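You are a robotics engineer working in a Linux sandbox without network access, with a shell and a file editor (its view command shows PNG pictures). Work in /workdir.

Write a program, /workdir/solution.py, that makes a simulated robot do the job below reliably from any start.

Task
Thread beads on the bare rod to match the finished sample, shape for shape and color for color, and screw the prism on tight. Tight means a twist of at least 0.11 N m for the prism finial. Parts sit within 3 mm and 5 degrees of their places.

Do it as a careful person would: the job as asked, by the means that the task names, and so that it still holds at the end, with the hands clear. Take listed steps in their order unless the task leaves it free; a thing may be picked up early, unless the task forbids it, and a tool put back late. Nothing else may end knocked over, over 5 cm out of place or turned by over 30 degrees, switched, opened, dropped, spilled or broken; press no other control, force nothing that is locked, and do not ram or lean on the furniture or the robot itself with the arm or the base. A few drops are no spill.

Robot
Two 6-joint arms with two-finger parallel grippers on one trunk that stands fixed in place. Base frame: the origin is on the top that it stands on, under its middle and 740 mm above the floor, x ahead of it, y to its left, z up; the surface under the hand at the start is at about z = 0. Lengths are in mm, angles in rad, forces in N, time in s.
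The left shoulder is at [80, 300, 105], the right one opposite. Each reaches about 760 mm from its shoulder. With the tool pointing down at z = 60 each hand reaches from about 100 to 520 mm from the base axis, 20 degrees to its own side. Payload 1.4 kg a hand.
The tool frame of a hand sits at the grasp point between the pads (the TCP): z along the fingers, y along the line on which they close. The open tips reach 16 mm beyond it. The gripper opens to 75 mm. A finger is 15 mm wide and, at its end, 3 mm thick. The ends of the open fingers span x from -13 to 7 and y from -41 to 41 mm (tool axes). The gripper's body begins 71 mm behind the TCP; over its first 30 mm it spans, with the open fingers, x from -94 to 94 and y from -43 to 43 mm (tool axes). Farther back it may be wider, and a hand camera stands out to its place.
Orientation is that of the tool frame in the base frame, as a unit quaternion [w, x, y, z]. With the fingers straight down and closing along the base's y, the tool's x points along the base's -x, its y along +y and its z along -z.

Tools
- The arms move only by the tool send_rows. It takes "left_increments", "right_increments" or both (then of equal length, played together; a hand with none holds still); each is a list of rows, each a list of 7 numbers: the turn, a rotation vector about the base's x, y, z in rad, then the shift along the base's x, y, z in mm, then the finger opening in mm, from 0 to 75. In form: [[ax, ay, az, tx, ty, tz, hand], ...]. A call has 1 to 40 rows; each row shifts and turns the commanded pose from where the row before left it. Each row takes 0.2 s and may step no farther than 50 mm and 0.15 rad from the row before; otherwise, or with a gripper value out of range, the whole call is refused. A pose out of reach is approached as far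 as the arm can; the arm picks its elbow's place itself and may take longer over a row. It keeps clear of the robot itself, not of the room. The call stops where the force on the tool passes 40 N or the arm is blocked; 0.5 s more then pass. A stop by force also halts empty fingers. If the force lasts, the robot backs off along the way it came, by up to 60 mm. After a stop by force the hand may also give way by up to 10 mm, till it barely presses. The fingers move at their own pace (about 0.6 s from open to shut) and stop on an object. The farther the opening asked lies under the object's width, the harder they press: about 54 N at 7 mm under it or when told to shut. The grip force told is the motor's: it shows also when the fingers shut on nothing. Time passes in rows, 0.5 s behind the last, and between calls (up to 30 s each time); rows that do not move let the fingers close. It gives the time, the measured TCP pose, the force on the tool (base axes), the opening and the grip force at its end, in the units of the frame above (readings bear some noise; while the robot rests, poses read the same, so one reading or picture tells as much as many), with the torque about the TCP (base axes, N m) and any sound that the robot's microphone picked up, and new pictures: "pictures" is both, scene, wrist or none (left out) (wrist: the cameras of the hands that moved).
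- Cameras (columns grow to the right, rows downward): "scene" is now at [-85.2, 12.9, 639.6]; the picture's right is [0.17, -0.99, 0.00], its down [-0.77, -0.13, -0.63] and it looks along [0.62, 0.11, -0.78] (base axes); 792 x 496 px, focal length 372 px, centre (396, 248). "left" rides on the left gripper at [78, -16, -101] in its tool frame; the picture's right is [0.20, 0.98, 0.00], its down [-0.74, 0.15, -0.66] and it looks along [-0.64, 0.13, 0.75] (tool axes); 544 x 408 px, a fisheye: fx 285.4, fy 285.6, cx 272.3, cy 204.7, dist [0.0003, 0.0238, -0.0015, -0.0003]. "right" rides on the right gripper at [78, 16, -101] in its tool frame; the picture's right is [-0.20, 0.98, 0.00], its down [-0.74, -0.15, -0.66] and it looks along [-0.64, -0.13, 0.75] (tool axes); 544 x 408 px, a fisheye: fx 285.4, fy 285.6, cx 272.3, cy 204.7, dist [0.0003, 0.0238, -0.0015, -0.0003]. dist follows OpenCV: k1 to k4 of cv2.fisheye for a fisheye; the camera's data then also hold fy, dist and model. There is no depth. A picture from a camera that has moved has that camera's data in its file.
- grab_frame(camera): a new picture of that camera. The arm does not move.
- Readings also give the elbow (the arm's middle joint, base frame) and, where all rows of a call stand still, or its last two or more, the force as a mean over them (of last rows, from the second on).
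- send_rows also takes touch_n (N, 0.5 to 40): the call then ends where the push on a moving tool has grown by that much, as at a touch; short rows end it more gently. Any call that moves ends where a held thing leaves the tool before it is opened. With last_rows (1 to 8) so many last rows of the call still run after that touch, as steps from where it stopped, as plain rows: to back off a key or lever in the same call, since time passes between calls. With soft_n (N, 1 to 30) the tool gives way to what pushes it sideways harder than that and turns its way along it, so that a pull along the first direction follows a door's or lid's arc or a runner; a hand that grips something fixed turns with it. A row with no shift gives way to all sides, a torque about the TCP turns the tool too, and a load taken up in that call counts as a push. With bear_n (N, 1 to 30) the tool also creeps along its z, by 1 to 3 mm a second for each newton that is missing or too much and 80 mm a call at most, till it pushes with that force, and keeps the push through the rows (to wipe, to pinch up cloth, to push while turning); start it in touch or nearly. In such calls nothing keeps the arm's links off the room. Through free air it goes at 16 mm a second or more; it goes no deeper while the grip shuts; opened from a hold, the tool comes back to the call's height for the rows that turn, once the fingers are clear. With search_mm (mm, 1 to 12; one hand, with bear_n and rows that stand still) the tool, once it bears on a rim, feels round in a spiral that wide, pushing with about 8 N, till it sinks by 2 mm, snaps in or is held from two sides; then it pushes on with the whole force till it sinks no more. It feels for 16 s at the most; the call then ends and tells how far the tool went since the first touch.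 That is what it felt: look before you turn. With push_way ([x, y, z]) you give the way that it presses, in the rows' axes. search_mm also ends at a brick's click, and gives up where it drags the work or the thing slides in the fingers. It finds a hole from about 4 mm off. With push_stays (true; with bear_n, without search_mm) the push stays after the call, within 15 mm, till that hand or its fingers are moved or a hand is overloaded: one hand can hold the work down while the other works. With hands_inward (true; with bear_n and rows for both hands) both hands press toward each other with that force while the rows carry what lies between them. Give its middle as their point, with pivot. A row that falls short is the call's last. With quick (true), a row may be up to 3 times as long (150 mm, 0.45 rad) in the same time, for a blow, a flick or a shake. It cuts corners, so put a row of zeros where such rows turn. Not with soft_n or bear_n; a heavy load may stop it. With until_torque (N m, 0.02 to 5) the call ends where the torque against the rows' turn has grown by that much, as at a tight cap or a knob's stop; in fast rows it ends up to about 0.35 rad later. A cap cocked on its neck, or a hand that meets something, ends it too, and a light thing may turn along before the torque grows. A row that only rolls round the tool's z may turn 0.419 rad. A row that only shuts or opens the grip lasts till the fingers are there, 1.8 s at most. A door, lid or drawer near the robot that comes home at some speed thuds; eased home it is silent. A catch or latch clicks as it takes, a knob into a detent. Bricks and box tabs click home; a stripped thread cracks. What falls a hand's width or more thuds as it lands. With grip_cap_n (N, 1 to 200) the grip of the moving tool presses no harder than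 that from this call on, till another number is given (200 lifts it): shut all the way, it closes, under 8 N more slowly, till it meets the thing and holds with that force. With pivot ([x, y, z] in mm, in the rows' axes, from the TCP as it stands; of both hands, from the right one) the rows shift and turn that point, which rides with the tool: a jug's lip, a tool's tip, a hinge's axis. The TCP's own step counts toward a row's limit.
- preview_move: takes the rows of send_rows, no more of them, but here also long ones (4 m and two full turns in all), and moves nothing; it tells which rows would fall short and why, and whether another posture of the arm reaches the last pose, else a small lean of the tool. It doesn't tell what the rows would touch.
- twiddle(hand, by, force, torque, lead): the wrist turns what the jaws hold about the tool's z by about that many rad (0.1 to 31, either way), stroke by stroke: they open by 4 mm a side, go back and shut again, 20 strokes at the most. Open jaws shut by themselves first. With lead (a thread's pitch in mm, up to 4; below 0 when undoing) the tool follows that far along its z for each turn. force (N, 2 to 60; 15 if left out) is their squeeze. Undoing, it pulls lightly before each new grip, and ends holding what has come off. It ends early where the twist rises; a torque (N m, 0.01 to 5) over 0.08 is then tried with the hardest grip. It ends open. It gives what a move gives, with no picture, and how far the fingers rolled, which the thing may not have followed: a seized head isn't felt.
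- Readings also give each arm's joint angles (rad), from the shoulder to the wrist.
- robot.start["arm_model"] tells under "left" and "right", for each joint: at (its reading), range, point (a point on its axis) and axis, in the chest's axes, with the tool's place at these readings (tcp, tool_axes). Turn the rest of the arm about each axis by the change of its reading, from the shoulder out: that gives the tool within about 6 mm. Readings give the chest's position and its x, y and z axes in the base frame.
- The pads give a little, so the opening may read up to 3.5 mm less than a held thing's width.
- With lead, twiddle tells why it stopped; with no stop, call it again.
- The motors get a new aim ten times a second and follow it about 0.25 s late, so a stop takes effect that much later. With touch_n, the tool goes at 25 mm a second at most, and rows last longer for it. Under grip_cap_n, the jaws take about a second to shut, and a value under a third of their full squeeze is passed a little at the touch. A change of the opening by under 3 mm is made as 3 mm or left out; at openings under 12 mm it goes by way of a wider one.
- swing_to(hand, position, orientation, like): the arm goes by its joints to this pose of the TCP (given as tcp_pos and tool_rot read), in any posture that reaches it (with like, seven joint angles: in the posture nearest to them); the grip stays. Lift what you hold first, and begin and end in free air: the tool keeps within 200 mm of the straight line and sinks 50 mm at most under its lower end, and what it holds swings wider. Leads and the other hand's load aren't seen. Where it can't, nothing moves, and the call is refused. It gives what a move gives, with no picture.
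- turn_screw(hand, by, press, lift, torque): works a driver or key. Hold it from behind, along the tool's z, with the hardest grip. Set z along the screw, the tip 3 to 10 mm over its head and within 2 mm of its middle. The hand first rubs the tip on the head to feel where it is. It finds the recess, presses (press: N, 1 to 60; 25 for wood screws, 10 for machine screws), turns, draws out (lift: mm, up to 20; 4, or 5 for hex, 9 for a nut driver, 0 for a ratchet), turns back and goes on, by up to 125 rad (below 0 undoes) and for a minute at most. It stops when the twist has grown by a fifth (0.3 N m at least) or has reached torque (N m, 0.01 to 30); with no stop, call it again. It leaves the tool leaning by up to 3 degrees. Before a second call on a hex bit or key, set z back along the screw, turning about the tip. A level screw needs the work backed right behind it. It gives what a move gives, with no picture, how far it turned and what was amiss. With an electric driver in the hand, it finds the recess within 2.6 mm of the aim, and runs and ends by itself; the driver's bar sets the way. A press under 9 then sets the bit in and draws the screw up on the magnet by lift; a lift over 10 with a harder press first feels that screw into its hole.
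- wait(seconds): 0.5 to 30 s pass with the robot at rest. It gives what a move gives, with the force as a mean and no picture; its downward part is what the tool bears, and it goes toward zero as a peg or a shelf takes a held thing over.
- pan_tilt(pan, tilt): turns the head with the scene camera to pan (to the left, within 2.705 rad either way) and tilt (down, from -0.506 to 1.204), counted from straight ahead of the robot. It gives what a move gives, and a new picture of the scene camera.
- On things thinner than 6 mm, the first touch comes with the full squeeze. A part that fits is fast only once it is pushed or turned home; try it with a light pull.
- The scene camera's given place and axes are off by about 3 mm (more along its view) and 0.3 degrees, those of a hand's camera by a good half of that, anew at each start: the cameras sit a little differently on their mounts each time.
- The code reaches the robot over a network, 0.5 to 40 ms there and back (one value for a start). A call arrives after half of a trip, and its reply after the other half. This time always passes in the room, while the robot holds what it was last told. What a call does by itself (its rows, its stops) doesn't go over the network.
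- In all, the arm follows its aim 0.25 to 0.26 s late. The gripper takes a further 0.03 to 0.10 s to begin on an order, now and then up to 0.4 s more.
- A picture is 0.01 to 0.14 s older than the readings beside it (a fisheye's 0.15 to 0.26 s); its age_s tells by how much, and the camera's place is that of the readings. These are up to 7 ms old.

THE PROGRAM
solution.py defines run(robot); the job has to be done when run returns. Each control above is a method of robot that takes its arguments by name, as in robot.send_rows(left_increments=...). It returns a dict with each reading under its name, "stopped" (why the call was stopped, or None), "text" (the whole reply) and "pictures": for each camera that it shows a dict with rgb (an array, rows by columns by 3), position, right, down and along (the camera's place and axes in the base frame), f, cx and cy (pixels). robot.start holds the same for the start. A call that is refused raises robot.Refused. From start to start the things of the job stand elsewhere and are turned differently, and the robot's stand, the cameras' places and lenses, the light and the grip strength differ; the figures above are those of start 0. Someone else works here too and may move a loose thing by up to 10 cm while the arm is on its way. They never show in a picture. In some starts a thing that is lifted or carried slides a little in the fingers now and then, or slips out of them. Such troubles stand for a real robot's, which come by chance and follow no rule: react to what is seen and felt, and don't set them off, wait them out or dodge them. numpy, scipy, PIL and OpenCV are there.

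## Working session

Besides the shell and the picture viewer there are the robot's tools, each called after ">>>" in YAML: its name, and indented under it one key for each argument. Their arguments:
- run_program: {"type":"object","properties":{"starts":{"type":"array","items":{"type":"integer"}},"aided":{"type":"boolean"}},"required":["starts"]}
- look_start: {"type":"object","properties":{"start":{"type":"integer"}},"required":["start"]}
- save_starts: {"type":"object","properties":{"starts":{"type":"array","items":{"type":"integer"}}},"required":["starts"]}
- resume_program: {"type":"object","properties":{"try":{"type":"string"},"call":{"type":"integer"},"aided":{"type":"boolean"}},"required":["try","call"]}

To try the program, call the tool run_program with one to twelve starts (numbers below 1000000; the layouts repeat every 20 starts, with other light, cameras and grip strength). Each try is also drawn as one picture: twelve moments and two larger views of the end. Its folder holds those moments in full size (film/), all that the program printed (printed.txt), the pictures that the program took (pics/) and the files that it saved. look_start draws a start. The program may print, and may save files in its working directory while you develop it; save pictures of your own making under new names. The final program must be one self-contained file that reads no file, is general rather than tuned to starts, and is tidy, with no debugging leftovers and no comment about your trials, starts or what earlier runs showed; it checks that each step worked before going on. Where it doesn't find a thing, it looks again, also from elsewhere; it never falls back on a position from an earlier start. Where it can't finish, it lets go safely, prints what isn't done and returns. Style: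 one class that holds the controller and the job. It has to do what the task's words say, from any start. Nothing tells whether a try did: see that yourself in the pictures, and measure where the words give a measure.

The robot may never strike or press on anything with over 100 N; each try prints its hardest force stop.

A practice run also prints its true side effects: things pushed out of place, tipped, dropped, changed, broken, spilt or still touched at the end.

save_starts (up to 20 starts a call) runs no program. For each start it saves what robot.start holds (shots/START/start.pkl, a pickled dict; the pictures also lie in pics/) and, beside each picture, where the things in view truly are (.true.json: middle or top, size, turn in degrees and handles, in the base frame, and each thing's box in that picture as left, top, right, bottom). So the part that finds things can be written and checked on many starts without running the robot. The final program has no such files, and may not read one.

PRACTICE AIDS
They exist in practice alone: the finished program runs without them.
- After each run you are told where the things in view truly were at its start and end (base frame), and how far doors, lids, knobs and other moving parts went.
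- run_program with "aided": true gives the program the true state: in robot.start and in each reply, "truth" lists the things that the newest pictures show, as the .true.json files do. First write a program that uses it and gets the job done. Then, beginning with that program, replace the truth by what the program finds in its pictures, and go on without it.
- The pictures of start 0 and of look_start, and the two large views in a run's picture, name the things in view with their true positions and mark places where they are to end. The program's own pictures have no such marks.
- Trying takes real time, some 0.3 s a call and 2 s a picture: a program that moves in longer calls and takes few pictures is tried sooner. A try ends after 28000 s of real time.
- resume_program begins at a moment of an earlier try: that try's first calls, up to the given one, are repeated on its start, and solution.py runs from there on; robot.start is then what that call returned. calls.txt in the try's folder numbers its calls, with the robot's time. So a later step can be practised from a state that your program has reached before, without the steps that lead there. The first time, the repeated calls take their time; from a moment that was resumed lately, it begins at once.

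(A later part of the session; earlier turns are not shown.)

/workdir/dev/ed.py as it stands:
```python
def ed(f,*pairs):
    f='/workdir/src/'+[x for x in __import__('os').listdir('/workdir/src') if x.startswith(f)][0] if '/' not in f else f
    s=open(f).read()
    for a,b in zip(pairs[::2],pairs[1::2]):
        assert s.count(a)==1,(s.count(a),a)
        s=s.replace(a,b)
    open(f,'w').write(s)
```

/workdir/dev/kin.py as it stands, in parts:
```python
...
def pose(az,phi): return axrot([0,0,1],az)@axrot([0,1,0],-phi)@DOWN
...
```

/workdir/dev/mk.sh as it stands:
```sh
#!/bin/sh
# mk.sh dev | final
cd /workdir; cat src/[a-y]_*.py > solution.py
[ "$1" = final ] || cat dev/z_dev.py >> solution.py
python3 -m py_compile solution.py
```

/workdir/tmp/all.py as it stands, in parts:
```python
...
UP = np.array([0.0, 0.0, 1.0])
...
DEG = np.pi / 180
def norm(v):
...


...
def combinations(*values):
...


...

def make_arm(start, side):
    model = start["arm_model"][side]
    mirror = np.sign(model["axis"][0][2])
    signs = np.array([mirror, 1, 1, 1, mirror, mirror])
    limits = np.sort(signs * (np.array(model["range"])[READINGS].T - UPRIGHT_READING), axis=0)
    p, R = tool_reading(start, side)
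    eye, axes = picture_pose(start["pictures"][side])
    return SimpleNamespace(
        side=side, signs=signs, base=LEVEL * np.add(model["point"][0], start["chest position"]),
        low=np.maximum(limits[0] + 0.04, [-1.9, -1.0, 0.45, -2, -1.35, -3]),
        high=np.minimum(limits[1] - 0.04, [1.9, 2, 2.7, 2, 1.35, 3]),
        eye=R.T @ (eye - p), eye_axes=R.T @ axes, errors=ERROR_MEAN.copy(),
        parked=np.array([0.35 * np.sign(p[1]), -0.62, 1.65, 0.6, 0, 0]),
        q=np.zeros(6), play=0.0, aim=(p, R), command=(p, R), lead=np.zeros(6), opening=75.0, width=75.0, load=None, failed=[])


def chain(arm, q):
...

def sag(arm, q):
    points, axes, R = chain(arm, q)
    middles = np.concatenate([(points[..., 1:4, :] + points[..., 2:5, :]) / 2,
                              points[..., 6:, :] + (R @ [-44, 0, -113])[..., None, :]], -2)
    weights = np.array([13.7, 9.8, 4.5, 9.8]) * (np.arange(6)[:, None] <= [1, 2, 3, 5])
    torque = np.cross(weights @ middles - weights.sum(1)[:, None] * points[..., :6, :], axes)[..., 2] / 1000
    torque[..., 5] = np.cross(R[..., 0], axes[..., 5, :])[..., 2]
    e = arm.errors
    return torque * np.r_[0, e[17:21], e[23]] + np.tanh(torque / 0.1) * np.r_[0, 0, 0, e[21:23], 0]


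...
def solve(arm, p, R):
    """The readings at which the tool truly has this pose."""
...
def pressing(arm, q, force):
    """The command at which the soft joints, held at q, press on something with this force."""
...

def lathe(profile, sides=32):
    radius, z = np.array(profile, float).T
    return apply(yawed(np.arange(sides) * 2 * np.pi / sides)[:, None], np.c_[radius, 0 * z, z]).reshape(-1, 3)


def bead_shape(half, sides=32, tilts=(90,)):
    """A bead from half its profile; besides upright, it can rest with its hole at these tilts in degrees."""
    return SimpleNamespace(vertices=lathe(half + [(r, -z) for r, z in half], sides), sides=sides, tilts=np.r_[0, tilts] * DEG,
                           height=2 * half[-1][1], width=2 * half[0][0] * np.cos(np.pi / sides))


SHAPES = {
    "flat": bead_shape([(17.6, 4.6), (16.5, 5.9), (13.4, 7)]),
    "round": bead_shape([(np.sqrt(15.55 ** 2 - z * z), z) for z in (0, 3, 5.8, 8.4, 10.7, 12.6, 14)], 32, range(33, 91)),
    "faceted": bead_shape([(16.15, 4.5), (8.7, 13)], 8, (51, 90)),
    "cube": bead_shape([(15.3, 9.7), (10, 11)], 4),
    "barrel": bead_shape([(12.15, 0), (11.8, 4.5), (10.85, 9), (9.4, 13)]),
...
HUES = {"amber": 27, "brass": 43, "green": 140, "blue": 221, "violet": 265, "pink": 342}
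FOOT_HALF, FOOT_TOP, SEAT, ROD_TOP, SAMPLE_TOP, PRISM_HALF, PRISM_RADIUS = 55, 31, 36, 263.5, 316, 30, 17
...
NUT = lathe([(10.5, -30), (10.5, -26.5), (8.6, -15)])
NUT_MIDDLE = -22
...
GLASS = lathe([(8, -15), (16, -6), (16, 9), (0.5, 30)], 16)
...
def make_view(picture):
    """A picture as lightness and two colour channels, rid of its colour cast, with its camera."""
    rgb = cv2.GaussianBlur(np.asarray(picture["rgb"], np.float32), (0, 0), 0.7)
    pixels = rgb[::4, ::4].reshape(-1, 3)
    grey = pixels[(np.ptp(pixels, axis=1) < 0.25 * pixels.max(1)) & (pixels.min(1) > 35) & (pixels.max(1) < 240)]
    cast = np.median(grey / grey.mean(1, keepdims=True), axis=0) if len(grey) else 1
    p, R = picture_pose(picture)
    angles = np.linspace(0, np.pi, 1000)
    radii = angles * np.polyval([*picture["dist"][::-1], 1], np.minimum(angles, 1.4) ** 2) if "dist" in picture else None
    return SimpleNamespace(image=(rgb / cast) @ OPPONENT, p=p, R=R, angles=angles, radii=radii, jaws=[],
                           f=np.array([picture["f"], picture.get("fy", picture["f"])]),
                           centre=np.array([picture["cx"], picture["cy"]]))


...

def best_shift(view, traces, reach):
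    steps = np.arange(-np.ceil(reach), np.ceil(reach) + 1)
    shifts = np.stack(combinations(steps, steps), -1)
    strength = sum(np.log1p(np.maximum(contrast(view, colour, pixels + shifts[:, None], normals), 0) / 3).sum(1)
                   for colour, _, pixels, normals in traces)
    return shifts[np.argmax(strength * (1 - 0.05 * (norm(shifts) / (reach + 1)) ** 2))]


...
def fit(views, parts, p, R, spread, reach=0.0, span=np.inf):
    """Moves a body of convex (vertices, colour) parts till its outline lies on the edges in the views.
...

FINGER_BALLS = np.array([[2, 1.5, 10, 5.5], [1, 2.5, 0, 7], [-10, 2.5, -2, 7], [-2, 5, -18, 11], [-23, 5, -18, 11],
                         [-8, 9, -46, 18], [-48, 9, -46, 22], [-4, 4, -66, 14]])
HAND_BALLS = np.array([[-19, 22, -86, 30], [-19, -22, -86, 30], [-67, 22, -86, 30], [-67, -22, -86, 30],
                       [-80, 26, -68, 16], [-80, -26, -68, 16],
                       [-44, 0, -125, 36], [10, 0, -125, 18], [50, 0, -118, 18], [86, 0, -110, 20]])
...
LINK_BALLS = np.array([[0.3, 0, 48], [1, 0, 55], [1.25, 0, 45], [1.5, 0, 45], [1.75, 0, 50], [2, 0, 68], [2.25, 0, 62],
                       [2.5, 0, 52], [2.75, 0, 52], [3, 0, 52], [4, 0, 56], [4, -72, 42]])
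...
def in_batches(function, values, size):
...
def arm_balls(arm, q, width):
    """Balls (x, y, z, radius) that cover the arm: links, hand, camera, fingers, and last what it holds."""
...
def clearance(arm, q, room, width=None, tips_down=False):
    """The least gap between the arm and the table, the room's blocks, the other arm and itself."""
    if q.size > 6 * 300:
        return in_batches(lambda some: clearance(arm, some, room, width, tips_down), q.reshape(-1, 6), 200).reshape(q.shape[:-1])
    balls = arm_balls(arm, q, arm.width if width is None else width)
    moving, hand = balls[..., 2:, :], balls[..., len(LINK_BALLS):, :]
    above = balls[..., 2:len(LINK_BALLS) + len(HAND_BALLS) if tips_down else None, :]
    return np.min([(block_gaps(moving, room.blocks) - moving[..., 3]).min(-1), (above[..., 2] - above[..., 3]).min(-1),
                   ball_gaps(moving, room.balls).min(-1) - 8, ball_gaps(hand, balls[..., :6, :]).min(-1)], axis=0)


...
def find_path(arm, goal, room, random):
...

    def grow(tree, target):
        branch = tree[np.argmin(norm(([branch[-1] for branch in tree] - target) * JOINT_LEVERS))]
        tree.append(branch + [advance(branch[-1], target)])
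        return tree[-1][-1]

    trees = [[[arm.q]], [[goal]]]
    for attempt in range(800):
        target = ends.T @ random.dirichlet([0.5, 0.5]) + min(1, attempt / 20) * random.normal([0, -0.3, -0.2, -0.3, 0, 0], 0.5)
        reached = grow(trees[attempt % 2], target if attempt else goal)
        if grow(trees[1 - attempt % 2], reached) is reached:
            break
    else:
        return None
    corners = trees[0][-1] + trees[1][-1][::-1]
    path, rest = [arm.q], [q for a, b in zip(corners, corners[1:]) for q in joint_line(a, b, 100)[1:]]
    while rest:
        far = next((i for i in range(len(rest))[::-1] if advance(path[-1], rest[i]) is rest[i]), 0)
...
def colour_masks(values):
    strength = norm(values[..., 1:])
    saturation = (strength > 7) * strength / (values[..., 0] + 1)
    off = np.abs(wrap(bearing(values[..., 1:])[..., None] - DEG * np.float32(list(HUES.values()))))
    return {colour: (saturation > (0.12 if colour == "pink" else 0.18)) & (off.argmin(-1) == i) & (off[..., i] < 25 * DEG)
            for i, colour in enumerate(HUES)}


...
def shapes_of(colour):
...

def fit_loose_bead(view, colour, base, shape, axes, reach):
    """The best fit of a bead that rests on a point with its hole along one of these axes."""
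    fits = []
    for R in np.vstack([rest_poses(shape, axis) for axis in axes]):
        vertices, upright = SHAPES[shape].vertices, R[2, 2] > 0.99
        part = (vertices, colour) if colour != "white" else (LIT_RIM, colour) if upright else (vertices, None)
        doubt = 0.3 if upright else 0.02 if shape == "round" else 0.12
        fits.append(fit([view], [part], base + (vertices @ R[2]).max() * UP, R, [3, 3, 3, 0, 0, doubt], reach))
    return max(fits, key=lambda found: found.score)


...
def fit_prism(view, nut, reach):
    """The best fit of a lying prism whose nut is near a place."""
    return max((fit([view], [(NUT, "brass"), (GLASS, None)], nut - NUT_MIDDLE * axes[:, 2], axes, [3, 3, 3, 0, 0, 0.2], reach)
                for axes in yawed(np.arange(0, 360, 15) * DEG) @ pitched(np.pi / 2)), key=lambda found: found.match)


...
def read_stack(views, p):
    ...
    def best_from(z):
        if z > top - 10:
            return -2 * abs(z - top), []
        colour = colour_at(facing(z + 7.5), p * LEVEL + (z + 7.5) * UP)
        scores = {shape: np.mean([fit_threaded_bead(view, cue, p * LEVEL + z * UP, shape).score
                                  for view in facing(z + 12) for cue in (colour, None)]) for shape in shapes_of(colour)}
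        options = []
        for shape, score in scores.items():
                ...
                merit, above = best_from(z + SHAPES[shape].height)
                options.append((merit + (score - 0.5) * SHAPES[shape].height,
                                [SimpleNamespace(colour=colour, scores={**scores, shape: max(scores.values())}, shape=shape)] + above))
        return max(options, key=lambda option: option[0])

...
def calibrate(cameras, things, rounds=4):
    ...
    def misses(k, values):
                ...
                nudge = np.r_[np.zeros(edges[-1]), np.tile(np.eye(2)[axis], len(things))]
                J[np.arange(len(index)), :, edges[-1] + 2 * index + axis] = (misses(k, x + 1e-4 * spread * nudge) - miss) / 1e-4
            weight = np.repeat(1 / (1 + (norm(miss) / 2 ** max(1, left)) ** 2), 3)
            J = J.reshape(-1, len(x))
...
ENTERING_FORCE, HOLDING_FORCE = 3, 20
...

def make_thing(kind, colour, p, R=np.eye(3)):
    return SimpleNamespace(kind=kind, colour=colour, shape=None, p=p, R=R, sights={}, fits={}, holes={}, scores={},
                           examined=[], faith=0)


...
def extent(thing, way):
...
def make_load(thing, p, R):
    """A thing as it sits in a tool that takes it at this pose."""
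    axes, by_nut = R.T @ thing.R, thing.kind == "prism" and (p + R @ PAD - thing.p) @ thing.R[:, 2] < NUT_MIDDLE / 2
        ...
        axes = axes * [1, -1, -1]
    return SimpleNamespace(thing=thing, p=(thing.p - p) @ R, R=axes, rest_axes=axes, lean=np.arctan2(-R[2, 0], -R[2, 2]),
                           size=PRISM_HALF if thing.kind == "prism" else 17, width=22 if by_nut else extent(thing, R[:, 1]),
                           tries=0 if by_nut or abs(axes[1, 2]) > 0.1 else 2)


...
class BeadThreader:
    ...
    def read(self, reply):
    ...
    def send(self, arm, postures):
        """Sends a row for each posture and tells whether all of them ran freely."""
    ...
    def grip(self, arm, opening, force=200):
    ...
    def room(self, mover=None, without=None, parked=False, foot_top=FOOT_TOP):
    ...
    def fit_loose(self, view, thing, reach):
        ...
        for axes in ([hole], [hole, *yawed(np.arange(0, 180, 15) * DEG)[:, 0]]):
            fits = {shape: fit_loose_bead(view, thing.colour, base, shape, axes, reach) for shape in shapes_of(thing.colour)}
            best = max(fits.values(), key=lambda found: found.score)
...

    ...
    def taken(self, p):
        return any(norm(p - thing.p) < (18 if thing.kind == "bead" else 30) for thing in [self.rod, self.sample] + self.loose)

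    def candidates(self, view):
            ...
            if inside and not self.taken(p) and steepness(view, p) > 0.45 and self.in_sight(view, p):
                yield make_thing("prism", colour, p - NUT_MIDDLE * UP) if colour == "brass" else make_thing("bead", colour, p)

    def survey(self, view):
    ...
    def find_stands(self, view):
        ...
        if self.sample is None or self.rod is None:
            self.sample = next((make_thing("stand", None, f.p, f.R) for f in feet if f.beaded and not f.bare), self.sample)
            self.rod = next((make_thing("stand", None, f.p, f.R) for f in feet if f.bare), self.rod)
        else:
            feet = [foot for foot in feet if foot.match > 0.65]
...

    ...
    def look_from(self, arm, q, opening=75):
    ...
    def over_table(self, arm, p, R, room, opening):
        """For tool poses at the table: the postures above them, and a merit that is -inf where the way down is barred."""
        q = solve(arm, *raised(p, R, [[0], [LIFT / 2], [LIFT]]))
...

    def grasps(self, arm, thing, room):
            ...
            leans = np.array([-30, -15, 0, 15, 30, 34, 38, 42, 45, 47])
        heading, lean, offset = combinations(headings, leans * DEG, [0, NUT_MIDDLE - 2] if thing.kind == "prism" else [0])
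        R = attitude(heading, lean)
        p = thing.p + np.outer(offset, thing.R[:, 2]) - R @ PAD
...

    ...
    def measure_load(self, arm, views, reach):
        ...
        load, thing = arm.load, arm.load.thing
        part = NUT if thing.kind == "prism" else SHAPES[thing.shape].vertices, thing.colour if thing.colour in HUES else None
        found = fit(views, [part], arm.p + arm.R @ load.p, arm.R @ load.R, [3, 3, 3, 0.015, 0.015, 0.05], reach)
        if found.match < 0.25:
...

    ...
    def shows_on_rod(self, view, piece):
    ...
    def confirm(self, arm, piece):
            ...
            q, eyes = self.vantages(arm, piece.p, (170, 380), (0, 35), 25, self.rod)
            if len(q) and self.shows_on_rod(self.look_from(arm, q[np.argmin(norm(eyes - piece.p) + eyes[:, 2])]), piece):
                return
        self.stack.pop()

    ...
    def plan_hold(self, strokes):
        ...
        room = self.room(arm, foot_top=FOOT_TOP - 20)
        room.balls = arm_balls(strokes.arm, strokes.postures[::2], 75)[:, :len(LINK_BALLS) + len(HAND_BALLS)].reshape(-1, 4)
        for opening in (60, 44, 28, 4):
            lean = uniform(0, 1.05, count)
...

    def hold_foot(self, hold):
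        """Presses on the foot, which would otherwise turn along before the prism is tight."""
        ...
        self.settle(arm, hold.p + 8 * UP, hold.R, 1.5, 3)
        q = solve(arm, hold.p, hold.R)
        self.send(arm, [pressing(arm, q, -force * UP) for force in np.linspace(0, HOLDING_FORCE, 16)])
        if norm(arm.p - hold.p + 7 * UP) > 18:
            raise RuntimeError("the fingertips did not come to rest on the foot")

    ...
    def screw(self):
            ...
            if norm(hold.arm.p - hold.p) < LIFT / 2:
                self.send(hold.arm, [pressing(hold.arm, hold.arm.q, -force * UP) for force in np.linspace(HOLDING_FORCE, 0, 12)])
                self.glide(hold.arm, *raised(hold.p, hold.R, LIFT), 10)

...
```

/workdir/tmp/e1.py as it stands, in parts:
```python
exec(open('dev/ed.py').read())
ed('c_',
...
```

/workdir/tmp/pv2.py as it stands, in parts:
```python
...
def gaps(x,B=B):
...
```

```bash
cd /workdir && cat > tmp/e2.py <<'E'
exec(open('dev/ed.py').read())
ed('a_',
"""        q=np.zeros(6), play=0.0, aim=(p, R), command=(p, R), lead=np.zeros(6), opening=75.0, width=75.0, load=None, failed=[])
""","""        q=np.zeros(6), play=0.0, aim=(p, R), command=(p, R), lead=np.zeros(6),
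        opening=75.0, width=75.0, load=None, failed=[])
""",
'''def make_arm(start, side):
''','''def make_arm(start, side):
    """An arm's model and state. Its command is its aim plus a lead that makes up for the soft joints."""
''',
'''def sag(arm, q):
''','''def sag(arm, q):
    """How far each joint gives under the arm's weight without its reading showing it."""
''')
ed('b_',
"""    return SimpleNamespace(vertices=lathe(half + [(r, -z) for r, z in half], sides), sides=sides, tilts=np.r_[0, tilts] * DEG,
                           height=2 * half[-1][1], width=2 * half[0][0] * np.cos(np.pi / sides))
""","""    return SimpleNamespace(vertices=lathe(half + [(r, -z) for r, z in half], sides), sides=sides,
                           tilts=np.r_[0, tilts] * DEG, height=2 * half[-1][1])
""",
"""(0, 3, 5.8, 8.4, 10.7, 12.6, 14)], 32, range(33, 91)),""","""(0, 3, 5.8, 8.4, 10.7, 12.6, 14)],
                        tilts=range(33, 91)),""",
"""    angles = np.linspace(0, np.pi, 1000)
    radii = angles * np.polyval([*picture["dist"][::-1], 1], np.minimum(angles, 1.4) ** 2) if "dist" in picture else None
""","""    angles, radii = np.linspace(0, np.pi, 1000), None
    if "dist" in picture:
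        radii = angles * np.polyval([*picture["dist"][::-1], 1], np.minimum(angles, 1.4) ** 2)
""",
'''def lathe(profile, sides=32):
''','''def lathe(profile, sides=32):
    """The vertices of a turned body with this profile of (radius, z)."""
''',
'''def best_shift(view, traces, reach):
''','''def best_shift(view, traces, reach):
    """The shift in pixels that lays outlines on the strongest edges."""
''')
ed('c_',
"""        return in_batches(lambda some: clearance(arm, some, room, width, tips_down), q.reshape(-1, 6), 200).reshape(q.shape[:-1])
""","""        gaps = in_batches(lambda some: clearance(arm, some, room, width, tips_down), q.reshape(-1, 6), 200)
        return gaps.reshape(q.shape[:-1])
""",
"""        target = ends.T @ random.dirichlet([0.5, 0.5]) + min(1, attempt / 20) * random.normal([0, -0.3, -0.2, -0.3, 0, 0], 0.5)
""","""        detour = min(1, attempt / 20) * random.normal([0, -0.3, -0.2, -0.3, 0, 0], 0.5)
        target = ends.T @ random.dirichlet([0.5, 0.5]) + detour
""",
"FINGER_BALLS = np.array(","# Balls (x, y, z, radius) in the tool's axes; a finger's y counts from its pad.\nFINGER_BALLS = np.array(")
ed('d_',
"""    return {colour: (saturation > (0.12 if colour == "pink" else 0.18)) & (off.argmin(-1) == i) & (off[..., i] < 25 * DEG)
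            for i, colour in enumerate(HUES)}
""","""    hue = np.where(off.min(-1) < 25 * DEG, off.argmin(-1), -1)
    return {colour: (hue == i) & (saturation > (0.12 if colour == "pink" else 0.18)) for i, colour in enumerate(HUES)}
""",
"""    return max((fit([view], [(NUT, "brass"), (GLASS, None)], nut - NUT_MIDDLE * axes[:, 2], axes, [3, 3, 3, 0, 0, 0.2], reach)
""","""    parts = [(NUT, "brass"), (GLASS, None)]
    return max((fit([view], parts, nut - NUT_MIDDLE * axes[:, 2], axes, [3, 3, 3, 0, 0, 0.2], reach)
""",
"""                options.append((merit + (score - 0.5) * SHAPES[shape].height,
                                [SimpleNamespace(colour=colour, scores={**scores, shape: max(scores.values())}, shape=shape)] + above))
""","""                bead = SimpleNamespace(colour=colour, shape=shape, scores={**scores, shape: max(scores.values())})
                options.append((merit + (score - 0.5) * SHAPES[shape].height, [bead] + above))
""")
ed('e_',
"""                J[np.arange(len(index)), :, edges[-1] + 2 * index + axis] = (misses(k, x + 1e-4 * spread * nudge) - miss) / 1e-4
""","""                columns = edges[-1] + 2 * index + axis
                J[np.arange(len(index)), :, columns] = (misses(k, x + 1e-4 * spread * nudge) - miss) / 1e-4
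""")
ed('f_',
'''    """A thing as it sits in a tool that takes it at this pose."""''','''    """A thing as it sits in a tool that takes it at this pose, and how often to try it on the rod in that grip."""''',
"""    return SimpleNamespace(thing=thing, p=(thing.p - p) @ R, R=axes, rest_axes=axes, lean=np.arctan2(-R[2, 0], -R[2, 2]),
                           size=PRISM_HALF if thing.kind == "prism" else 17, width=22 if by_nut else extent(thing, R[:, 1]),
""","""    return SimpleNamespace(thing=thing, p=(thing.p - p) @ R, R=axes, rest_axes=axes,
                           lean=np.arctan2(-R[2, 0], -R[2, 2]), size=PRISM_HALF if thing.kind == "prism" else 17,
                           width=22 if by_nut else extent(thing, R[:, 1]),
""",
"""axes, reach) for shape in shapes_of(thing.colour)}""","""axes, reach)
                    for shape in shapes_of(thing.colour)}""",
"""else 30) for thing in [self.rod, self.sample] + self.loose)""","""else 30)
                   for thing in [self.rod, self.sample] + self.loose)""",
"""                yield make_thing("prism", colour, p - NUT_MIDDLE * UP) if colour == "brass" else make_thing("bead", colour, p)
""","""                kind, middle = ("prism", p - NUT_MIDDLE * UP) if colour == "brass" else ("bead", p)
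                yield make_thing(kind, colour, middle)
""",
"""            self.sample = next((make_thing("stand", None, f.p, f.R) for f in feet if f.beaded and not f.bare), self.sample)
            self.rod = next((make_thing("stand", None, f.p, f.R) for f in feet if f.bare), self.rod)
""","""            for foot in feet[::-1]:
                if foot.bare:
                    self.rod = make_thing("stand", None, foot.p, foot.R)
                elif foot.beaded:
                    self.sample = make_thing("stand", None, foot.p, foot.R)
""",
'''def make_thing(kind, colour, p, R=np.eye(3)):
''','''def make_thing(kind, colour, p, R=np.eye(3)):
    """A bead, the prism or a stand, with what each picture told of its place, its shape and its hole."""
''')
ed('g_',
'''"""For tool poses at the table: the postures above them, and a merit that is -inf where the way down is barred."""''',
'''"""For tool poses at the table: the postures above them, and their merit (-inf where the way is barred)."""''',
"""        heading, lean, offset = combinations(headings, leans * DEG, [0, NUT_MIDDLE - 2] if thing.kind == "prism" else [0])
""","""        offsets = [0, NUT_MIDDLE - 2] if thing.kind == "prism" else [0]
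        heading, lean, offset = combinations(headings, leans * DEG, offsets)
""",
"""        part = NUT if thing.kind == "prism" else SHAPES[thing.shape].vertices, thing.colour if thing.colour in HUES else None
""","""        vertices = NUT if thing.kind == "prism" else SHAPES[thing.shape].vertices
        part = vertices, thing.colour if thing.colour in HUES else None
""",
"""            if len(q) and self.shows_on_rod(self.look_from(arm, q[np.argmin(norm(eyes - piece.p) + eyes[:, 2])]), piece):
""","""            cost = norm(eyes - piece.p) + eyes[:, 2]
            if len(q) and self.shows_on_rod(self.look_from(arm, q[np.argmin(cost)]), piece):
""",
"""        room.balls = arm_balls(strokes.arm, strokes.postures[::2], 75)[:, :len(LINK_BALLS) + len(HAND_BALLS)].reshape(-1, 4)
""","""        swept = arm_balls(strokes.arm, strokes.postures[::2], 75)
        room.balls = swept[:, :len(LINK_BALLS) + len(HAND_BALLS)].reshape(-1, 4)
""",
"""        q = solve(arm, hold.p, hold.R)
        self.send(arm, [pressing(arm, q, -force * UP) for force in np.linspace(0, HOLDING_FORCE, 16)])
""","""        self.bear_down(arm, solve(arm, hold.p, hold.R), np.linspace(0, HOLDING_FORCE, 16))
""",
"""                self.send(hold.arm, [pressing(hold.arm, hold.arm.q, -force * UP) for force in np.linspace(HOLDING_FORCE, 0, 12)])
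""","""                self.bear_down(hold.arm, hold.arm.q, np.linspace(HOLDING_FORCE, 0, 12))
""",
"""    def hold_foot(self, hold):""","""    def bear_down(self, arm, q, forces):
        self.send(arm, [pressing(arm, q, -force * UP) for force in forces])

    def hold_foot(self, hold):""")
E
grep -n "SHAPES\[[a-z.]*\]\.width\|model\.width" src/*; python3 tmp/e2.py && awk 'length>120{print FILENAME":"FNR": "$0}' src/*.py; sh dev/mk.sh dev; python3 tmp/plan2.py 0 5; cat dev/fake.py | head -30
```

```text
0 694.0 [256.  45.] l200:221/84 l214:220/83 l175:206/87 r66:224/88 r79:205/86 r76:208/81 | l 100 r30 l53 g18 o60 | r 110 r33 l52 g18 o60
5 664.0 [ 389. -171.] l- l77:221/87 l97:204/84 r313:216/80 r292:212/84 r284:210/87 | l 100 r8 l60 g3 o60 | r 100 r31 l52 g18 o60
exec(open('/workdir/dev/load.py').read())
class Fake:
    class Refused(Exception): pass
    def __init__(s,n):
        s.start=pickle.load(open(f'/workdir/shots/{n}/start.pkl','rb')); s.o=dict(s.start,stopped=None,text=''); s.A={h:make_arm(s.start,h) for h in('left','right')}; s.n=0
    def send_rows(s,**k):
        s.o=dict(s.o); s.n+=1
        for h,a in s.A.items():
            if h+'_increments' in k:
                p,R=tool_reading(s.o,h)
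                for r in k[h+'_increments']:
                    assert norm(np.array(r[:3]))<=.15 and norm(np.array(r[3:6]))<=50,r
                    p=p+r[3:6]; R=turn(r[:3])@R; s.o['t']+=.2
                x,y,z,w=Rotation.from_matrix(R).as_quat(); q=ideal_joints(a,p,R)*a.signs+UPRIGHT_READING
                s.o.update({h+'_tcp_pos':p,h+'_tool_rot':[w,x,y,z],h+'_joint angles':np.insert(q,2,0),h+'_gripper_width':r[6] or 28})
        return s.o
    def wait(s,**k): return s.o
    def pan_tilt(s,**k): return s.o
    def grab_frame(s,camera): return s.start
    def preview_move(s,**k): return dict(text='')
```

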